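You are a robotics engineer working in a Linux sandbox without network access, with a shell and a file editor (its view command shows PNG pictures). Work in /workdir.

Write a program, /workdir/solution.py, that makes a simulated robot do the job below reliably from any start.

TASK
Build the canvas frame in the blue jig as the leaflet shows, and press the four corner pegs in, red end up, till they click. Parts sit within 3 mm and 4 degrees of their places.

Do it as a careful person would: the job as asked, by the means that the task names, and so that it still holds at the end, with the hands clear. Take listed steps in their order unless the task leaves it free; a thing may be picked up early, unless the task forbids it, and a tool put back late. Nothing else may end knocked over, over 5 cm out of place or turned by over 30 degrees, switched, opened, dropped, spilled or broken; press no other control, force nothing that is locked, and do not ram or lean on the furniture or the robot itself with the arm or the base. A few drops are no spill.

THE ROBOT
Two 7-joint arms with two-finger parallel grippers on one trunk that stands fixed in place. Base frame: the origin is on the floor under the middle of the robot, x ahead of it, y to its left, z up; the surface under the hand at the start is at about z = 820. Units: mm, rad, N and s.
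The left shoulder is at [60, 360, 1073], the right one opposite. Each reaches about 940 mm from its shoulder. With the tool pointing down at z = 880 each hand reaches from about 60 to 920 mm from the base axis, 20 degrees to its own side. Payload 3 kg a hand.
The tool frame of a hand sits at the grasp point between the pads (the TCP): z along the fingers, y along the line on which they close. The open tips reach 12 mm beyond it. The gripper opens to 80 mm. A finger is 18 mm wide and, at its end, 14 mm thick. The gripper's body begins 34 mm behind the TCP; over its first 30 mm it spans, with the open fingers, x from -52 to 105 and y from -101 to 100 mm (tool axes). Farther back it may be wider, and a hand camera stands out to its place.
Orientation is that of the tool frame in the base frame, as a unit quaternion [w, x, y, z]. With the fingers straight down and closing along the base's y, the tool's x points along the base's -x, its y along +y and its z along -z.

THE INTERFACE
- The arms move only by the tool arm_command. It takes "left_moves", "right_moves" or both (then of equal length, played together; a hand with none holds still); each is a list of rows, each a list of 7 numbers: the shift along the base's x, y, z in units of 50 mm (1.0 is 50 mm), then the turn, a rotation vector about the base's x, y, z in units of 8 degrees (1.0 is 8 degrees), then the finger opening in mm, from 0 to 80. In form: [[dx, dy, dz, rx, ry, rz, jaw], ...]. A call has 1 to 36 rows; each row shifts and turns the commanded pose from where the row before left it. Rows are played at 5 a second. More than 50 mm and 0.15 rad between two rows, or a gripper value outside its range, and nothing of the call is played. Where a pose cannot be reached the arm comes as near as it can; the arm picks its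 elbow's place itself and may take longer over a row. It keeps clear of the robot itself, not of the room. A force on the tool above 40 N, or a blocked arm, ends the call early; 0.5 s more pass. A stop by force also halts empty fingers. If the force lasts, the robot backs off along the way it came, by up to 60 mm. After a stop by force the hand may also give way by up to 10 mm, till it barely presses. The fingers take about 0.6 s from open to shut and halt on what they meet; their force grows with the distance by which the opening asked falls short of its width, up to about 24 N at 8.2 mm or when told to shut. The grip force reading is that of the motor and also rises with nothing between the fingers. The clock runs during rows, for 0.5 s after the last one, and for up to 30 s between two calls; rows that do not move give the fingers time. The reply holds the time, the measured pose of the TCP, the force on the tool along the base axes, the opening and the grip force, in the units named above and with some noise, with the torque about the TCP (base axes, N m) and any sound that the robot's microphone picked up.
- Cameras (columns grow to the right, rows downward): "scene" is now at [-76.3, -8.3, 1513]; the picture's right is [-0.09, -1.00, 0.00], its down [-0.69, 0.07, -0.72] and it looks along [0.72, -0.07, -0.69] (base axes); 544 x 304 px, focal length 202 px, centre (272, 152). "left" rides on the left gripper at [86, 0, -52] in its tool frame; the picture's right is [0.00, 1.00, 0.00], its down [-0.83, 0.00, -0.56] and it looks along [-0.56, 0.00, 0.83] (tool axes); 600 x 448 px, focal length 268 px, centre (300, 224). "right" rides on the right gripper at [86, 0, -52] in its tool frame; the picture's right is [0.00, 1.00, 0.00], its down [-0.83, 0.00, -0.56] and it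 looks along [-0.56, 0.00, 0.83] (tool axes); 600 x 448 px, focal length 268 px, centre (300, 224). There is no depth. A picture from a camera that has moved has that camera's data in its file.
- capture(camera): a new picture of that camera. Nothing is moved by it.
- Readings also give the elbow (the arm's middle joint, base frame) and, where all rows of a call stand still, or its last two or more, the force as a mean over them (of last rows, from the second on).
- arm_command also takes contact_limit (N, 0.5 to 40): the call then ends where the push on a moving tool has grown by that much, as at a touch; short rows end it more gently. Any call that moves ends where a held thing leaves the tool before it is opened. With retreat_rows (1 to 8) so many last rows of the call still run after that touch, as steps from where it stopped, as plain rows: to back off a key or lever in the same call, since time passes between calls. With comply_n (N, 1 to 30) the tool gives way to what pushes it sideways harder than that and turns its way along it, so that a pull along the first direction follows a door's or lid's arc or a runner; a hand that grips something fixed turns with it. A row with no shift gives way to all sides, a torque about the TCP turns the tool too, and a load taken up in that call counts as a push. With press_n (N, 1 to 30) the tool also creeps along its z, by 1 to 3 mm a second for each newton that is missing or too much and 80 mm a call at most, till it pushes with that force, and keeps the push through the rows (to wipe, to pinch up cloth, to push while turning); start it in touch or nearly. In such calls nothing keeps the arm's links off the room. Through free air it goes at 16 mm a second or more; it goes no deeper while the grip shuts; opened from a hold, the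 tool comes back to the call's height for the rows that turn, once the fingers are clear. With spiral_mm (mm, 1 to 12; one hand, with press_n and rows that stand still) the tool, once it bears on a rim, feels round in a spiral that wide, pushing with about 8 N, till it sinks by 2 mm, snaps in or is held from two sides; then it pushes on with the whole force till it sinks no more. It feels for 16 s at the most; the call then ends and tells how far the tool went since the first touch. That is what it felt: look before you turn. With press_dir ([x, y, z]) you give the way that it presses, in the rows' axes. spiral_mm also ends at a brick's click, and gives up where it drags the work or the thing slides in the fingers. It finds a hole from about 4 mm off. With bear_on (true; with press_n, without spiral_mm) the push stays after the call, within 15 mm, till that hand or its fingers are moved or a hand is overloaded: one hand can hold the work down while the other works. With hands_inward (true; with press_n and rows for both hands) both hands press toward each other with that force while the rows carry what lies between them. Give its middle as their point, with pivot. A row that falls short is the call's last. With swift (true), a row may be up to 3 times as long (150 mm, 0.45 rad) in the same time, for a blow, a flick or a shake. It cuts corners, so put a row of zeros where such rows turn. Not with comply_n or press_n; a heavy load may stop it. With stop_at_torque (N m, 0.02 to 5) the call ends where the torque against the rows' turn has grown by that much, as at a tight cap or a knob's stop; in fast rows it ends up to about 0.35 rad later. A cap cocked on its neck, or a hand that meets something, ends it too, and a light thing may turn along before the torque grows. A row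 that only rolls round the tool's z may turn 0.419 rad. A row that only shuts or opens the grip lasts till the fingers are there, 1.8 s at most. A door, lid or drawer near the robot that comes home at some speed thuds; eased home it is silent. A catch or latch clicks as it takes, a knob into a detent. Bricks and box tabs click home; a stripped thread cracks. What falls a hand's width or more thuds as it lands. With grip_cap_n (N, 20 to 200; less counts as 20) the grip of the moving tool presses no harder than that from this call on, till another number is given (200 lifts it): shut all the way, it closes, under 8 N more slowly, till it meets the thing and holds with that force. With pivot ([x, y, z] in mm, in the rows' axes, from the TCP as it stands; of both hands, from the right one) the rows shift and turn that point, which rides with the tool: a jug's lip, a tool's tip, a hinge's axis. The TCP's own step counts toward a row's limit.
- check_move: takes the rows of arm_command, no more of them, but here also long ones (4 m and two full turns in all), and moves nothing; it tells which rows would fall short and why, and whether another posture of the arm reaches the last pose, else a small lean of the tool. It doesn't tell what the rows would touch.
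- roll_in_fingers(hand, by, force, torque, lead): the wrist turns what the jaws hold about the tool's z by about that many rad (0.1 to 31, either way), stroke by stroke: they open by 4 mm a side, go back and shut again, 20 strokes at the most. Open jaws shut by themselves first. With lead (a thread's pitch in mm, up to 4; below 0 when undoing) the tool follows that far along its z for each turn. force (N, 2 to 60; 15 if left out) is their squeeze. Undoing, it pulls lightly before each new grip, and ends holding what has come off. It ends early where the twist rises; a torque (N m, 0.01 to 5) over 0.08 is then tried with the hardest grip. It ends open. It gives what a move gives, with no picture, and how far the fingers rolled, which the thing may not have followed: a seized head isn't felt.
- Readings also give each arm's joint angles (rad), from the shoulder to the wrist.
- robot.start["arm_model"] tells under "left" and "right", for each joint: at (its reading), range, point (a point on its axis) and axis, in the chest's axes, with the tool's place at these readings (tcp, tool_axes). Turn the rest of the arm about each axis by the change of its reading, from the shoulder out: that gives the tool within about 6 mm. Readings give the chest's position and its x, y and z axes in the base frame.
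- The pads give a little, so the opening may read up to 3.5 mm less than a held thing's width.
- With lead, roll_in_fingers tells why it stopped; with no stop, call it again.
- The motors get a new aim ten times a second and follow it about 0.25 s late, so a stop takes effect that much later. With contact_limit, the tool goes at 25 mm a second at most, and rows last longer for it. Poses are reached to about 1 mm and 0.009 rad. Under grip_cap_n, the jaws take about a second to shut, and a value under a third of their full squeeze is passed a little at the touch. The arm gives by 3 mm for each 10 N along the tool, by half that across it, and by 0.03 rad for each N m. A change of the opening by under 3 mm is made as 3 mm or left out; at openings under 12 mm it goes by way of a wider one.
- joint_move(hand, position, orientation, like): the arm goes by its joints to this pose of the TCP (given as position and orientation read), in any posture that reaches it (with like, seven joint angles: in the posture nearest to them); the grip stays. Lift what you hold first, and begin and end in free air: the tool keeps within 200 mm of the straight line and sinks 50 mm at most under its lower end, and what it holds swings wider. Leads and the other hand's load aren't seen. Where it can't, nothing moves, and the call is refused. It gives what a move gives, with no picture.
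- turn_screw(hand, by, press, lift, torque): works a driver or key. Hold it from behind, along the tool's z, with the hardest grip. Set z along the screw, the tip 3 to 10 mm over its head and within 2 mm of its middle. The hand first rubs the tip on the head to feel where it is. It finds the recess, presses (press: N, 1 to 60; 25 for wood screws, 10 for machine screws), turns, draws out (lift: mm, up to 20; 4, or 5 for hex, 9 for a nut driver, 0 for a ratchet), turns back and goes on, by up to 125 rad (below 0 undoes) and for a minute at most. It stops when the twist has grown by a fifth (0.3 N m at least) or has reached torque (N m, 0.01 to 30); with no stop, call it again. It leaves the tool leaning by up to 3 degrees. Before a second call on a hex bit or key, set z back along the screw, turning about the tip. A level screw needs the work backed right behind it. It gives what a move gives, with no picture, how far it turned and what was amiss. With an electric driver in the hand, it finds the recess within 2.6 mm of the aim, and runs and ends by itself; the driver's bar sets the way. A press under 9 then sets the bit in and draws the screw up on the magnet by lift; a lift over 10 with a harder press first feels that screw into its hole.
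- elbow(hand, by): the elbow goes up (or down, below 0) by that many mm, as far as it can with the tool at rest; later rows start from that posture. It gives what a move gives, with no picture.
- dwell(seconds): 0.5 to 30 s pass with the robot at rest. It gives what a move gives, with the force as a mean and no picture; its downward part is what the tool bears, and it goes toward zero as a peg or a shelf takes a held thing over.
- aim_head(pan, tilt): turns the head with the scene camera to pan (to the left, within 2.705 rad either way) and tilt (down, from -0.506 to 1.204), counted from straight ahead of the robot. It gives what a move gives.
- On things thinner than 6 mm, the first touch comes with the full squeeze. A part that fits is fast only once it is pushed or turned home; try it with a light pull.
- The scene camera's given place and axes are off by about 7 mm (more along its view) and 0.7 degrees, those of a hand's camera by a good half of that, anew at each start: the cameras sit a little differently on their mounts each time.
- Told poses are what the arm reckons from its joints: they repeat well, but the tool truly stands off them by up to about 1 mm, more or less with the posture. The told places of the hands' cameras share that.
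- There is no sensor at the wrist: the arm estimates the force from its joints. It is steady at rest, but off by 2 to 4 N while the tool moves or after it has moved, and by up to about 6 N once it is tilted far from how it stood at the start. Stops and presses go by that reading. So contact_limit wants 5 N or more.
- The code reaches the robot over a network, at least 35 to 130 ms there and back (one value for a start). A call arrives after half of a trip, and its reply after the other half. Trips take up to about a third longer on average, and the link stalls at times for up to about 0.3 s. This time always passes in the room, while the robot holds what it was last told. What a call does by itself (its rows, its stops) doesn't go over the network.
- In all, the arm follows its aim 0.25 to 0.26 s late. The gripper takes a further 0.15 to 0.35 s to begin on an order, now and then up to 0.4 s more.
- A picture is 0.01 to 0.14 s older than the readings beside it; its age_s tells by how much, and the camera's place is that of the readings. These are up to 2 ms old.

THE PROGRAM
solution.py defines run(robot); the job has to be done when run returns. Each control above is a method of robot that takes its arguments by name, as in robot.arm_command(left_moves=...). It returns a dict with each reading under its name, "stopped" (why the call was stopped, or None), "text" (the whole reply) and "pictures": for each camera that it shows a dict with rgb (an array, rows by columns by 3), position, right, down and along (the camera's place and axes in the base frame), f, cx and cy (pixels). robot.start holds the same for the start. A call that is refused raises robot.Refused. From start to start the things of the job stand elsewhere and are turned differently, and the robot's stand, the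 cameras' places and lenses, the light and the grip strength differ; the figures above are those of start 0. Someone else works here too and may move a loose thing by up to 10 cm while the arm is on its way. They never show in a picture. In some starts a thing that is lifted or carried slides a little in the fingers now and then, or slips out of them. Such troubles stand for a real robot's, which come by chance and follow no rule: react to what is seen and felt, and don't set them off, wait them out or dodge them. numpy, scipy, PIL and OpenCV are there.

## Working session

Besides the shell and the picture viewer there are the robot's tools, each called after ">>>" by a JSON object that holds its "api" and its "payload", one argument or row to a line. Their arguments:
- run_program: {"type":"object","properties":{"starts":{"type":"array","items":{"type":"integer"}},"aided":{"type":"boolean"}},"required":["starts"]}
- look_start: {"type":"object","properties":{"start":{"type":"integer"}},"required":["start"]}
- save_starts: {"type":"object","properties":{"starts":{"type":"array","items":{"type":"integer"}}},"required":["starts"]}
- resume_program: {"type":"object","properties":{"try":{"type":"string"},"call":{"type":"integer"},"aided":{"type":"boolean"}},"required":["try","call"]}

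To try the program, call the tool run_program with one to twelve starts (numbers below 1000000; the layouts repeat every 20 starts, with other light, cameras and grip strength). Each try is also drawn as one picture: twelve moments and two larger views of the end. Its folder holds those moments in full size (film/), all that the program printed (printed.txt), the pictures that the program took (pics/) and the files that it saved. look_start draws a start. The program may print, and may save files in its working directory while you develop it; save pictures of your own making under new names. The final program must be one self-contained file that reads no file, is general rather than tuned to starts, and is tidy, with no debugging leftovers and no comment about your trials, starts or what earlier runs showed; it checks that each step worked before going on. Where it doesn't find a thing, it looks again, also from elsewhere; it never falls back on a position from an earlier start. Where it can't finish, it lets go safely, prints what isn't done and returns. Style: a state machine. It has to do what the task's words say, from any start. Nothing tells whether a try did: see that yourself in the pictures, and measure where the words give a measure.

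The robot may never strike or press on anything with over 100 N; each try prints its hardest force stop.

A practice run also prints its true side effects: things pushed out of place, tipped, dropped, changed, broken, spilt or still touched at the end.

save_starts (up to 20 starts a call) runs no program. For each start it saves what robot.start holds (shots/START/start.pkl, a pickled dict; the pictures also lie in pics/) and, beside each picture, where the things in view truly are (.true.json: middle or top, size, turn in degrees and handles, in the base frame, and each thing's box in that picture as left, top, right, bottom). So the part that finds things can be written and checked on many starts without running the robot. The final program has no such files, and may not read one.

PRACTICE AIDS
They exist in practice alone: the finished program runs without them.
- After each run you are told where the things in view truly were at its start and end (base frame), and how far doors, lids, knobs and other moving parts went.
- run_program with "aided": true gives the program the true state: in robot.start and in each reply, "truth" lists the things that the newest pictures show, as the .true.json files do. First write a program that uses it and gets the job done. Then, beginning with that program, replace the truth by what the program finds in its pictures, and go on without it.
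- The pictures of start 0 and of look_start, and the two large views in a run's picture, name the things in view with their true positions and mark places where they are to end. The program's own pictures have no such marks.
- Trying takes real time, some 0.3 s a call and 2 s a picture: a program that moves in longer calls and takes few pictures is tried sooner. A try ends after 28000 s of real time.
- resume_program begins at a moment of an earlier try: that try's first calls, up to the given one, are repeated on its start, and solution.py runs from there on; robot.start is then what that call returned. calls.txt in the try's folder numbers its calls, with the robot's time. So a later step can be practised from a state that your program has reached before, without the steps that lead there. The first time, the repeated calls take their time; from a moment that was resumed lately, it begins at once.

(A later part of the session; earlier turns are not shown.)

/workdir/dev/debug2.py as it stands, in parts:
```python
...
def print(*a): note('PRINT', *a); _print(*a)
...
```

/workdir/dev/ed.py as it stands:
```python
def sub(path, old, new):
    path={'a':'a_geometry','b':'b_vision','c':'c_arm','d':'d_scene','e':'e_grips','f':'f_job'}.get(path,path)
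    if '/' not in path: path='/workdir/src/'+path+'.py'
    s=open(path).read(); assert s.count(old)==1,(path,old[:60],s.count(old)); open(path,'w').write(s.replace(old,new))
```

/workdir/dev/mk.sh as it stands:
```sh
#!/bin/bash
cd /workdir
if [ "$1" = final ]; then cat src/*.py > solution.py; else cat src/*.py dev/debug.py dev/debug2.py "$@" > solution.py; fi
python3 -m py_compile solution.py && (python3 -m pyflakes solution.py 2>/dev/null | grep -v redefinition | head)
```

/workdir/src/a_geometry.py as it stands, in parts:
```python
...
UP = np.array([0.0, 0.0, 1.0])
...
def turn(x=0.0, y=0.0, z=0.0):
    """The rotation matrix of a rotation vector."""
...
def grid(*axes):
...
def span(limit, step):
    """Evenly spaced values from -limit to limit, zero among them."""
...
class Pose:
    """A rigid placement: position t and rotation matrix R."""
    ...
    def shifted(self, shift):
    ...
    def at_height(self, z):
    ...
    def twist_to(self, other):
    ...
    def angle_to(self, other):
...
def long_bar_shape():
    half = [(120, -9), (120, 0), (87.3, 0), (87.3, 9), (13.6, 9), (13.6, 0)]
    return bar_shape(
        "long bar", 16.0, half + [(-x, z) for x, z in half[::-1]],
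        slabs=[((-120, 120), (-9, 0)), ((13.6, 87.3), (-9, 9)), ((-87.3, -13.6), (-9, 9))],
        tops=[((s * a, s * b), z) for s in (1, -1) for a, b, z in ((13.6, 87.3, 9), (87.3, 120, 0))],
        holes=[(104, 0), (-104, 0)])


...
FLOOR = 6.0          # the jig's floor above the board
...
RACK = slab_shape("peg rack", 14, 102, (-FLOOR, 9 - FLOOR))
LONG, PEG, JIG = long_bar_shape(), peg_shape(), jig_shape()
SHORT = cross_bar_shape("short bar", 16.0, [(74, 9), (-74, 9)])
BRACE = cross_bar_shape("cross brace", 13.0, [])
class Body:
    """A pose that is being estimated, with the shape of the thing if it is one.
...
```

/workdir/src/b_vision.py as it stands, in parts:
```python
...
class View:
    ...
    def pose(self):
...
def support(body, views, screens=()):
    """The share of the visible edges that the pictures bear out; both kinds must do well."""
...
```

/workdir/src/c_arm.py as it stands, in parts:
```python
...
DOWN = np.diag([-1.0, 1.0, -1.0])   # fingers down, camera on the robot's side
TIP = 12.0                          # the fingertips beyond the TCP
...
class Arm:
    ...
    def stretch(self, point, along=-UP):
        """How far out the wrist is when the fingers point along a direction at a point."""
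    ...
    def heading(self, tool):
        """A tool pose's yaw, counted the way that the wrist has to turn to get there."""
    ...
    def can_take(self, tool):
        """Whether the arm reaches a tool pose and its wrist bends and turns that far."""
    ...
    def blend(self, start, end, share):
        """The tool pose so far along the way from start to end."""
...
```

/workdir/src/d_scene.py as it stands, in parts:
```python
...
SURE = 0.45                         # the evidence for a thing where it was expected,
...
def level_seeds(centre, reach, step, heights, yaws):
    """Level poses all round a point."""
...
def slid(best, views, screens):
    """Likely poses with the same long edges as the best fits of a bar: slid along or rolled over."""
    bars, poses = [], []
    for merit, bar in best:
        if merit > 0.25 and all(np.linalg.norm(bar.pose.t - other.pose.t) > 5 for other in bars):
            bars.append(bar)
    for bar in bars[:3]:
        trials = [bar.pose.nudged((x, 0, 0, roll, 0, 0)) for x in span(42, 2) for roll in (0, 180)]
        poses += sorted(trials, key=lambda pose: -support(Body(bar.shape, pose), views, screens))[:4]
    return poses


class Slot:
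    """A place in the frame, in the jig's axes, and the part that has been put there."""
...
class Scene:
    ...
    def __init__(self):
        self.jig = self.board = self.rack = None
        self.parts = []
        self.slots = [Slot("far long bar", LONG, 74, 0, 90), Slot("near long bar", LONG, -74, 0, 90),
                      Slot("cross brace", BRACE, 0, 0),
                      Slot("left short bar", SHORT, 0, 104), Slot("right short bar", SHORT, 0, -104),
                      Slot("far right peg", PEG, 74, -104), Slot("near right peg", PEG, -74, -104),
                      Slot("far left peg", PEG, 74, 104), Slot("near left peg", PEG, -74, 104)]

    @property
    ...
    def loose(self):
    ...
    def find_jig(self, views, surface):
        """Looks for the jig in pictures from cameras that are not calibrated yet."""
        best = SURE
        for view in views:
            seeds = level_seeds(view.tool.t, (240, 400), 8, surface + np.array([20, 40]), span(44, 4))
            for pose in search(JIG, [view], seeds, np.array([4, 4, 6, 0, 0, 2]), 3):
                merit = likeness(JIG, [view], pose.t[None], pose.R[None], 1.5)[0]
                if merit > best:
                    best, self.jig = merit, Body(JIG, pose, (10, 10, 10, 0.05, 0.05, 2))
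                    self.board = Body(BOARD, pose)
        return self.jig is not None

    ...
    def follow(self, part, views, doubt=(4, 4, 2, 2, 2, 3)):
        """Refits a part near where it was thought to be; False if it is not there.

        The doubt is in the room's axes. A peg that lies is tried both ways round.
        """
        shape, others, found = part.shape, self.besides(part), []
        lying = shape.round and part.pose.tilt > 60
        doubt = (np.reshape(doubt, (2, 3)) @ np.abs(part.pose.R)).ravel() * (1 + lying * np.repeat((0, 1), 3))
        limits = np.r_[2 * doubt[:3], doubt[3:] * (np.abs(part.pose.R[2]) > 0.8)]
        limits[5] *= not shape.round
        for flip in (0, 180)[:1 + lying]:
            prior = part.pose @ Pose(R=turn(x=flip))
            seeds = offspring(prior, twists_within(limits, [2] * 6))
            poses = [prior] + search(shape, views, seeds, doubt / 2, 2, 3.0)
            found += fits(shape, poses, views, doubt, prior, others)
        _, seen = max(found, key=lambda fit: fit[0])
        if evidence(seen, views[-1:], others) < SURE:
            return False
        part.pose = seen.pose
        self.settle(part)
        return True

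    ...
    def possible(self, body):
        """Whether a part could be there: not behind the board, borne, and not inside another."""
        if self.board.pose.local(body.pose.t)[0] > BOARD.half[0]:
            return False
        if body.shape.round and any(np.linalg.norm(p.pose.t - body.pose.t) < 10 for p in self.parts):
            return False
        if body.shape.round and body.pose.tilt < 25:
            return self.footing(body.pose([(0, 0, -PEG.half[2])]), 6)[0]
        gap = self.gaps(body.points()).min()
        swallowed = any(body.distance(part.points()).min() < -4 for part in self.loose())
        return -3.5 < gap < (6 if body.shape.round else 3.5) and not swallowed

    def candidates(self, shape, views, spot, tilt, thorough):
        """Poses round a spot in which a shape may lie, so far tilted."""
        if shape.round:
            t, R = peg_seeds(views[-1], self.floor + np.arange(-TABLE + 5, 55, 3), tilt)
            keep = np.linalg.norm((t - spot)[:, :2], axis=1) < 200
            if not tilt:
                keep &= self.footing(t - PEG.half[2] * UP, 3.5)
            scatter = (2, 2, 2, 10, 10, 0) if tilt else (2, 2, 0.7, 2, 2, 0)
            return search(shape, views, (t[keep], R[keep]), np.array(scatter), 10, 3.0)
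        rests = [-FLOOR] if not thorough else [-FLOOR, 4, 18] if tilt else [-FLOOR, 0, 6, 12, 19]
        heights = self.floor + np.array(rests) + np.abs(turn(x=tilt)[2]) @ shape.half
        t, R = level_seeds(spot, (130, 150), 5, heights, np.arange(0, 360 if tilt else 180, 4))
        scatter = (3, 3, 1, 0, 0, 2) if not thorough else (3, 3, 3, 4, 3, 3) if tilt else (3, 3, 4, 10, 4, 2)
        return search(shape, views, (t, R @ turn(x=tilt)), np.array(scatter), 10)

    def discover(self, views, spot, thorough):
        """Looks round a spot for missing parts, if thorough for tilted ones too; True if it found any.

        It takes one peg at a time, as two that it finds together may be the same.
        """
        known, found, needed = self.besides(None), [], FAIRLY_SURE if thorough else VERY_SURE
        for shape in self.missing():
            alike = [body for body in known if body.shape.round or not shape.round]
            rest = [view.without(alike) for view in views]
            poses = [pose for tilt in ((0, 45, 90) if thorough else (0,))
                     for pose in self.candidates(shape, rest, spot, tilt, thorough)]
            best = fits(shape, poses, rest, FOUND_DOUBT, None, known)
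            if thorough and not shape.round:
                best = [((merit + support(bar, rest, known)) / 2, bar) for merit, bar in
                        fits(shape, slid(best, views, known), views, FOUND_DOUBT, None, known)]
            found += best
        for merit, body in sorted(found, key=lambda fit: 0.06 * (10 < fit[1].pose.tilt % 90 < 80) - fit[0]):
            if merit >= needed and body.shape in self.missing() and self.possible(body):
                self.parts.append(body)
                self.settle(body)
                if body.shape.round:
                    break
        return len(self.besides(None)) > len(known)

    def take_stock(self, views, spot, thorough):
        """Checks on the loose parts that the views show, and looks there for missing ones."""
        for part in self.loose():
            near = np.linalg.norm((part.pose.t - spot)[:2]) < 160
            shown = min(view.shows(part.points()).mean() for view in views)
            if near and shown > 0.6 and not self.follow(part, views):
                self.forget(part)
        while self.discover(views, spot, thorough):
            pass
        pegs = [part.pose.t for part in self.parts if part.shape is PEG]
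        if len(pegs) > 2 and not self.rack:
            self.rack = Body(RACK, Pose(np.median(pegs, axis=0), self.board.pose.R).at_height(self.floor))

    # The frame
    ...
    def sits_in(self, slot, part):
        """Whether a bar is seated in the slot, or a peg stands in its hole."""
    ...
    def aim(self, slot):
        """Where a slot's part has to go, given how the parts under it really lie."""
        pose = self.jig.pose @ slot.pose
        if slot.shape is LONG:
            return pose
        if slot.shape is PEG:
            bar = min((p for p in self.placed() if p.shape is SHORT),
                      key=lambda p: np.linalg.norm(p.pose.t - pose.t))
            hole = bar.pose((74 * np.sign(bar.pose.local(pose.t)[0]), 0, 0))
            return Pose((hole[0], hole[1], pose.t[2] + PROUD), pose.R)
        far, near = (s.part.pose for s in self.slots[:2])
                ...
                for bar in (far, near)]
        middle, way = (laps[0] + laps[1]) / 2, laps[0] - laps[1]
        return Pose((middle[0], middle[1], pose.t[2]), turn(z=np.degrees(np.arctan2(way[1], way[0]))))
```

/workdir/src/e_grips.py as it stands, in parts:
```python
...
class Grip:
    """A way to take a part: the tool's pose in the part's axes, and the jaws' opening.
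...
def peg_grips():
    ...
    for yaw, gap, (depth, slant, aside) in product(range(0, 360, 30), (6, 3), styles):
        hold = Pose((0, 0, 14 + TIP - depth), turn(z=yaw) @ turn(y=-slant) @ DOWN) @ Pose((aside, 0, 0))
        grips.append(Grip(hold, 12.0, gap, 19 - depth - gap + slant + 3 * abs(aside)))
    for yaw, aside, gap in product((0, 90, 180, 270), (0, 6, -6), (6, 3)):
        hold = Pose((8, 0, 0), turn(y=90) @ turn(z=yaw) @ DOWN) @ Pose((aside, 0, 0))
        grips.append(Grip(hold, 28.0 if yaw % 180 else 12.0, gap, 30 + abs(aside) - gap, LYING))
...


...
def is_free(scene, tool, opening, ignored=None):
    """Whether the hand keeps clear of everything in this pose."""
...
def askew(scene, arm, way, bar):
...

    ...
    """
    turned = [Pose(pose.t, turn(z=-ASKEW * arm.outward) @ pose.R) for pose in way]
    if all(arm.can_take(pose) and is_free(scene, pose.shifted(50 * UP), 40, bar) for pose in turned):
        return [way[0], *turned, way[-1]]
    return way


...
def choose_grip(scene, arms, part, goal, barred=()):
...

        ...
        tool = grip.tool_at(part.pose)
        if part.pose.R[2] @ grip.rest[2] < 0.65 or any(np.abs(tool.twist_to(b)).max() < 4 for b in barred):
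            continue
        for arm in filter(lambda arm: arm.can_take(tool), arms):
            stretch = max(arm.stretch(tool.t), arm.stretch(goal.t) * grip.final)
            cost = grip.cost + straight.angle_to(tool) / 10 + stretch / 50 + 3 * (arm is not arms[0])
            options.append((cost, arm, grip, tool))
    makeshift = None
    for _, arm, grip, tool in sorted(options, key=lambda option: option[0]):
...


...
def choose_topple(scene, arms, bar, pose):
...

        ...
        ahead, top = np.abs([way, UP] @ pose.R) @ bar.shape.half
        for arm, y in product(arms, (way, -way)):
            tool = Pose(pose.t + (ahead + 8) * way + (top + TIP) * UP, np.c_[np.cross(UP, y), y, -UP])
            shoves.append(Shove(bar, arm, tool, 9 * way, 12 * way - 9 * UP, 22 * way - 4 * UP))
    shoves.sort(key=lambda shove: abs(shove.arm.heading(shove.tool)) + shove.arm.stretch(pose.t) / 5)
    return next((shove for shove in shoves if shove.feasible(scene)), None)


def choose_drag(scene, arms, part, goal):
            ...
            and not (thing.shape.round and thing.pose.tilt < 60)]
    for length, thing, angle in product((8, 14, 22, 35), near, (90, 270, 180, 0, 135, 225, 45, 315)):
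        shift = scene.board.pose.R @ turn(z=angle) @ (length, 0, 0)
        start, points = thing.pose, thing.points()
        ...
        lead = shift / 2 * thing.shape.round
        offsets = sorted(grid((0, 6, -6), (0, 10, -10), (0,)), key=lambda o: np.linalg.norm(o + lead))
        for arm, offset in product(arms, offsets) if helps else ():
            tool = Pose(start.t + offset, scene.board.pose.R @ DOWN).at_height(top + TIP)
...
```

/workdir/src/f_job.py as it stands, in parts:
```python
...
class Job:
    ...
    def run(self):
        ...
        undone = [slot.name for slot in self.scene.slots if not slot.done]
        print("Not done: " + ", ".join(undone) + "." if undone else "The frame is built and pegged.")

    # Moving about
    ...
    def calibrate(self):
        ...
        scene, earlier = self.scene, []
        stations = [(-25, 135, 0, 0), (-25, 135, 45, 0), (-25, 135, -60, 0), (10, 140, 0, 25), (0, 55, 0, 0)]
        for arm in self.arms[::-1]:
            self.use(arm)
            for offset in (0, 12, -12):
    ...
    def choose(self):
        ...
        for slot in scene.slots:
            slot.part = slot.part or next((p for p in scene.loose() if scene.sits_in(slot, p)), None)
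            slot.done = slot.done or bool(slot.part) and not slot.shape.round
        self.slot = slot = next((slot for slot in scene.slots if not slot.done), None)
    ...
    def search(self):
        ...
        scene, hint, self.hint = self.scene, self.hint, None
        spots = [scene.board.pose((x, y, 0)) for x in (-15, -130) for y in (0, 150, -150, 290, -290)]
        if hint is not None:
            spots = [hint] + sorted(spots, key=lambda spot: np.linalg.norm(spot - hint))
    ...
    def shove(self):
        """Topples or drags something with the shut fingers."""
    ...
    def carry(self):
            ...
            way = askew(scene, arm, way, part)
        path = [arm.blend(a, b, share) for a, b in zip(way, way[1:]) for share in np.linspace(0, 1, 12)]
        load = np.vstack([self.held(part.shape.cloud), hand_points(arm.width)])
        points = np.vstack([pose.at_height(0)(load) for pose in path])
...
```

```bash
cd /workdir; rm -rf src_v3; cp -r src src_v3; cd dev; cat > /tmp/tidy.py <<'EOF'
from ed import sub
sub('a', '''        tops=[((s * a, s * b), z) for s in (1, -1) for a, b, z in ((13.6, 87.3, 9), (87.3, 120, 0))],
''', '''        tops=[((s * a, s * b), z) for s in (1, -1)
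              for a, b, z in ((13.6, 87.3, 9), (87.3, 120, 0))],
''')
sub('d', '''"""Likely poses with the same long edges as the best fits of a bar: slid along or rolled over."""''',
 '''"""Likely poses with the same long edges as a bar's best fits: slid along or rolled over."""''')
sub('d', '''        poses += sorted(trials, key=lambda pose: -support(Body(bar.shape, pose), views, screens))[:4]
''', '''        trials.sort(key=lambda pose: -support(Body(bar.shape, pose), views, screens))
        poses += trials[:4]
''')
sub('d', '''        self.slots = [Slot("far long bar", LONG, 74, 0, 90), Slot("near long bar", LONG, -74, 0, 90),
                      Slot("cross brace", BRACE, 0, 0),
                      Slot("left short bar", SHORT, 0, 104), Slot("right short bar", SHORT, 0, -104),
                      Slot("far right peg", PEG, 74, -104), Slot("near right peg", PEG, -74, -104),
                      Slot("far left peg", PEG, 74, 104), Slot("near left peg", PEG, -74, 104)]
''', '''        self.slots = [   # in the leaflet's order
            Slot("far long bar", LONG, 74, 0, 90), Slot("near long bar", LONG, -74, 0, 90),
            Slot("cross brace", BRACE, 0, 0),
            Slot("left short bar", SHORT, 0, 104), Slot("right short bar", SHORT, 0, -104),
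            Slot("far right peg", PEG, 74, -104), Slot("near right peg", PEG, -74, -104),
            Slot("far left peg", PEG, 74, 104), Slot("near left peg", PEG, -74, 104)]
''')
sub('d', '''        best = SURE
        for view in views:
            seeds = level_seeds(view.tool.t, (240, 400), 8, surface + np.array([20, 40]), span(44, 4))
''', '''        best, heights = SURE, surface + np.array([20, 40])
        for view in views:
            seeds = level_seeds(view.tool.t, (240, 400), 8, heights, span(44, 4))
''')
sub('d', '''        doubt = (np.reshape(doubt, (2, 3)) @ np.abs(part.pose.R)).ravel() * (1 + lying * np.repeat((0, 1), 3))
''', '''        shift, spin = np.reshape(doubt, (2, 3)) @ np.abs(part.pose.R)
        doubt = np.r_[shift, 2 * spin if lying else spin]
''')
sub('d', '''        for flip in (0, 180)[:1 + lying]:
''', '''        for flip in (0, 180) if lying else (0,):
''')
sub('d', '''        if body.shape.round and any(np.linalg.norm(p.pose.t - body.pose.t) < 10 for p in self.parts):
            return False
''', '''        crowded = any(np.linalg.norm(part.pose.t - body.pose.t) < 10 for part in self.parts)
        if body.shape.round and crowded:
            return False
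''')
sub('d', '''        rests = [-FLOOR] if not thorough else [-FLOOR, 4, 18] if tilt else [-FLOOR, 0, 6, 12, 19]
''', '''        if not thorough:
            rests, scatter = [-FLOOR], (3, 3, 1, 0, 0, 2)
        elif tilt:
            rests, scatter = [-FLOOR, 4, 18], (3, 3, 3, 4, 3, 3)
        else:
            rests, scatter = [-FLOOR, 0, 6, 12, 19], (3, 3, 4, 10, 4, 2)
''')
sub('d', '''        scatter = (3, 3, 1, 0, 0, 2) if not thorough else (3, 3, 3, 4, 3, 3) if tilt else (3, 3, 4, 10, 4, 2)
''', '')
sub('d', '''        """Looks round a spot for missing parts, if thorough for tilted ones too; True if it found any.

        It takes one peg at a time, as two that it finds together may be the same.
''', '''        """Looks round a spot for missing parts; True if it found any.

        If thorough, it looks for tilted ones too, but prefers those that lie flat.
        It takes one peg at a time, as two that it finds together may be the same.
''')
sub('d', '''        for merit, body in sorted(found, key=lambda fit: 0.06 * (10 < fit[1].pose.tilt % 90 < 80) - fit[0]):
''', '''        found.sort(key=lambda fit: 0.06 * (10 < fit[1].pose.tilt % 90 < 80) - fit[0])
        for merit, body in found:
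''')
sub('d', '''            self.rack = Body(RACK, Pose(np.median(pegs, axis=0), self.board.pose.R).at_height(self.floor))
''', '''            middle = Pose(np.median(pegs, axis=0), self.board.pose.R)
            self.rack = Body(RACK, middle.at_height(self.floor))
''')
sub('d', '''        return Pose((middle[0], middle[1], pose.t[2]), turn(z=np.degrees(np.arctan2(way[1], way[0]))))
''', '''        return Pose(middle, turn(z=np.degrees(np.arctan2(way[1], way[0])))).at_height(pose.t[2])
''')
sub('e', '''        hold = Pose((0, 0, 14 + TIP - depth), turn(z=yaw) @ turn(y=-slant) @ DOWN) @ Pose((aside, 0, 0))
        grips.append(Grip(hold, 12.0, gap, 19 - depth - gap + slant + 3 * abs(aside)))
''', '''        hold = Pose((0, 0, 14 + TIP - depth), turn(z=yaw) @ turn(y=-slant) @ DOWN)
        cost = 19 - depth - gap + slant + 3 * abs(aside)
        grips.append(Grip(hold @ Pose((aside, 0, 0)), 12.0, gap, cost))
''')
sub('e', '''    if all(arm.can_take(pose) and is_free(scene, pose.shifted(50 * UP), 40, bar) for pose in turned):
        return [way[0], *turned, way[-1]]
    return way
''', '''    room = all(arm.can_take(p) and is_free(scene, p.shifted(50 * UP), 40, bar) for p in turned)
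    return [way[0], *turned, way[-1]] if room else way
''')
sub('e', '''        if part.pose.R[2] @ grip.rest[2] < 0.65 or any(np.abs(tool.twist_to(b)).max() < 4 for b in barred):
            continue
''', '''        failed = any(np.abs(tool.twist_to(pose)).max() < 4 for pose in barred)
        if failed or part.pose.R[2] @ grip.rest[2] < 0.65:
            continue
''')
sub('e', '''            cost = grip.cost + straight.angle_to(tool) / 10 + stretch / 50 + 3 * (arm is not arms[0])
            options.append((cost, arm, grip, tool))
''', '''            effort = straight.angle_to(tool) / 10 + stretch / 50 + 3 * (arm is not arms[0])
            options.append((grip.cost + effort, arm, grip, tool))
''')
sub('e', '''        for arm, y in product(arms, (way, -way)):
            tool = Pose(pose.t + (ahead + 8) * way + (top + TIP) * UP, np.c_[np.cross(UP, y), y, -UP])
''', '''        place = pose.t + (ahead + 8) * way + (top + TIP) * UP
        for arm, y in product(arms, (way, -way)):
            tool = Pose(place, np.c_[np.cross(UP, y), y, -UP])
''')
sub('e', '''    shoves.sort(key=lambda shove: abs(shove.arm.heading(shove.tool)) + shove.arm.stretch(pose.t) / 5)
''', '''    shoves.sort(key=lambda s: abs(s.arm.heading(s.tool)) + s.arm.stretch(pose.t) / 5)
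''')
sub('e', '''    for length, thing, angle in product((8, 14, 22, 35), near, (90, 270, 180, 0, 135, 225, 45, 315)):
''', '''    angles = (90, 270, 180, 0, 135, 225, 45, 315)
    for length, thing, angle in product((8, 14, 22, 35), near, angles):
''')
sub('e', '''        offsets = sorted(grid((0, 6, -6), (0, 10, -10), (0,)), key=lambda o: np.linalg.norm(o + lead))
''', '''        offsets = grid((0, 6, -6), (0, 10, -10), (0,))
        offsets = sorted(offsets, key=lambda offset: np.linalg.norm(offset + lead))
''')
sub('f', '''        print("Not done: " + ", ".join(undone) + "." if undone else "The frame is built and pegged.")
''', '''        print(f"Not done: {', '.join(undone)}." if undone else "The frame is built and pegged.")
''')
sub('f', '''        stations = [(-25, 135, 0, 0), (-25, 135, 45, 0), (-25, 135, -60, 0), (10, 140, 0, 25), (0, 55, 0, 0)]
''', '''        stations = [(-25, 135, 0, 0), (-25, 135, 45, 0), (-25, 135, -60, 0),
                    (10, 140, 0, 25), (0, 55, 0, 0)]   # x, height, yaw and pitch
''')
sub('f', '''            slot.part = slot.part or next((p for p in scene.loose() if scene.sits_in(slot, p)), None)
''', '''            seated = (part for part in scene.loose() if scene.sits_in(slot, part))
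            slot.part = slot.part or next(seated, None)
''')
sub('f', '''        spots = [scene.board.pose((x, y, 0)) for x in (-15, -130) for y in (0, 150, -150, 290, -290)]
''', '''        spots = list(scene.board.pose(grid((-15, -130), (0, 150, -150, 290, -290), (0,))))
''')
sub('f', '''        path = [arm.blend(a, b, share) for a, b in zip(way, way[1:]) for share in np.linspace(0, 1, 12)]
''', '''        shares = np.linspace(0, 1, 12)
        path = [arm.blend(a, b, share) for a, b in zip(way, way[1:]) for share in shares]
''')
EOF
PYTHONPATH=. python3 /tmp/tidy.py; cd ..; awk 'length>100{print FILENAME":"FNR": "$0}' src/*.py; cat dev/debug2.py; dev/mk.sh
```

```text
def _rel(job, p): return np.round(p - (job.scene.jig.pose.t if job.scene.jig else 0), 1)
def _true(job, shape=None, near=None):
    key = {'long bar': 'long', 'short bar': 'short', 'cross brace': 'brace', 'peg': 'peg'}
    T = [t for t in _NOW['truth'] if any(k in t['name'] for k in ([key[shape.name]] if shape else key.values())) and 'rack' not in t['name']]
    if near is not None: T = sorted(T, key=lambda t: np.linalg.norm(np.array(t['centre']) - near))[:1]
    return ' '.join(f"{t['name'].split()[0 if 'peg' not in t['name'] else 1][:2]}{_rel(job, np.array(t['centre'])).round().astype(int)}y{t['yaw']:.0f}t{t['tilt']}" for t in T)
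def _true_held(j, view):
    key = {'long bar': 'long', 'short bar': 'short', 'cross brace': 'brace', 'peg': 'corner peg'}[j.part.shape.name]
    T = sorted([t for t in _NOW['truth'] if key in t['name']], key=lambda t: np.linalg.norm(np.array(t['centre']) - view.tool.t))[:1]
    return ' '.join(f"err{(j.part.pose.t - t['centre'])} t{t['tilt']}" for t in T)
_JOB = []
def _wrap(cls, name, after):
    f = getattr(cls, name)
    def g(self, *a, **k):
        r = f(self, *a, **k); after(self, r, *a, **k); return r
    setattr(cls, name, g)
for _s in State:
    if _s is State.END: continue
    def _mk(name, f):
        def g(self):
            _NOW['state'] = name
            if name != 'choose': note(name.upper(), self.slot.name if self.slot else '', self.arm.side[0] if self.arm else '', f"#{_NOW.get('n')} pic{len(_LOG)}")
            return f(self)
        return g
    setattr(Job, _s.name.lower(), _mk(_s.name.lower(), getattr(Job, _s.name.lower())))
def _desc(b): return f"{b.shape.name[:5]} {_rel(_JOB[0], b.pose.t)} y{b.pose.yaw:.1f} t{b.pose.tilt:.1f}"
_fits = fits; _ALL = []
def fits(*a, **k):
    r = _fits(*a, **k); _ALL.extend(r); _NOW['merit'] = r[0][0] if r else 0; return r
_wrap(Scene, 'follow', lambda s, r, part, views, *a: note('  follow', r, _desc(part), f"m{_NOW['merit']:.2f}", '|', _true(_JOB[0], part.shape, part.pose.t)))
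_disc = Scene.discover
def _discover(s, views, spot, th):
    _ALL.clear(); r = _disc(s, views, spot, th)
    for m, b in _ALL:
        if b in s.parts: note('  discover', th, _desc(b), f"m{m:.2f}", '|', _true(_JOB[0], b.shape, b.pose.t))
    if not r:
        rest = sorted([f for f in _ALL if f[0] > .4], key=lambda f: -f[0])[:2]
        note('  nothing more', th, [x.name[:2] for x in s.missing()], *[f"{_desc(b)} m{m:.2f} {s.possible(b)}" for m, b in rest])
    return r
Scene.discover = _discover
_wrap(Scene, 'calibrate', lambda s, r, views, e: note('  calib', r, s.jig.pose.t, round(s.jig.pose.yaw, 2), np.round([support(s.jig, [v]) for v in views], 2).tolist()))
_wrap(Job, 'see_held', lambda j, r, view: note('  held', r, f"m{_NOW['merit']:.2f}", (j.held @ j.grip.hold).t, rotation_vector(j.held.R @ j.grip.hold.R), 'w', j.arm.width, '|', _true_held(j, view)))
_wrap(Job, 'sight', lambda j, r: note('  sight miss', (r.t - j.part.pose.t), rotation_vector(r.R @ j.part.pose.R.T), 'goal', _rel(j, r.t)))
_wrap(Job, 'lower', lambda j, r, pose, f: note('  lowered', _rel(j, r.t), 'miss', pose.t - r.t, rotation_vector(pose.R @ r.R.T), 'F', j.arm.reading[j.arm.side + '_force'], '|', _true(j, j.part.shape, r.t)))
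_wrap(Job, 'press', lambda j, r: note('  pressed', j.slot.done, _desc(j.slot.part) if j.slot.part else None, '|', _true(j, PEG, j.arm.tool.t)))
_wrap(Job, 'inspect', lambda j, r: note('  END', _true(j)))
_wrap(Job, 'search', lambda j, r: note('  ALL', _true(j)))
_wrap(Job, 'grasp', lambda j, r: note('  grip', r.name, j.grip.hold.t, 'up', int(np.abs(j.grip.rest[2]).argmax() * np.sign(j.grip.rest[2].sum())), 'w', j.grip.width, j.arm.width, 'yaw', round(j.arm.tool.yaw), 'lean', round(180 - j.arm.tool.tilt)))
_wrap(Job, 'carry', lambda j, r: note('  carried', _desc(j.part), 'aside', j.aside is not None and _rel(j, j.aside.t), 'yaw', round(j.arm.tool.yaw), 'lean', round(180 - j.arm.tool.tilt)))
_wrap(Job, 'shove', lambda j, r: note('  shoved', len(j.push.shifts), _desc(j.push.thing), j.push.shifts[-1], 'at', _rel(j, j.push.tool.t)))
_wrap(Scene, 'refind_frame', lambda s, r, v: note('  refound', s.jig.pose.t, s.jig.pose.yaw, [x.name for x in s.slots if x.part]))
_print = print
def print(*a): note('PRINT', *a); _print(*a)
def run(robot):
    job = Job(_Spy(robot)); _JOB.append(job)
    try: job.run()
    except Exception:
        import traceback; note(traceback.format_exc()); raise
    finally: _save()
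```

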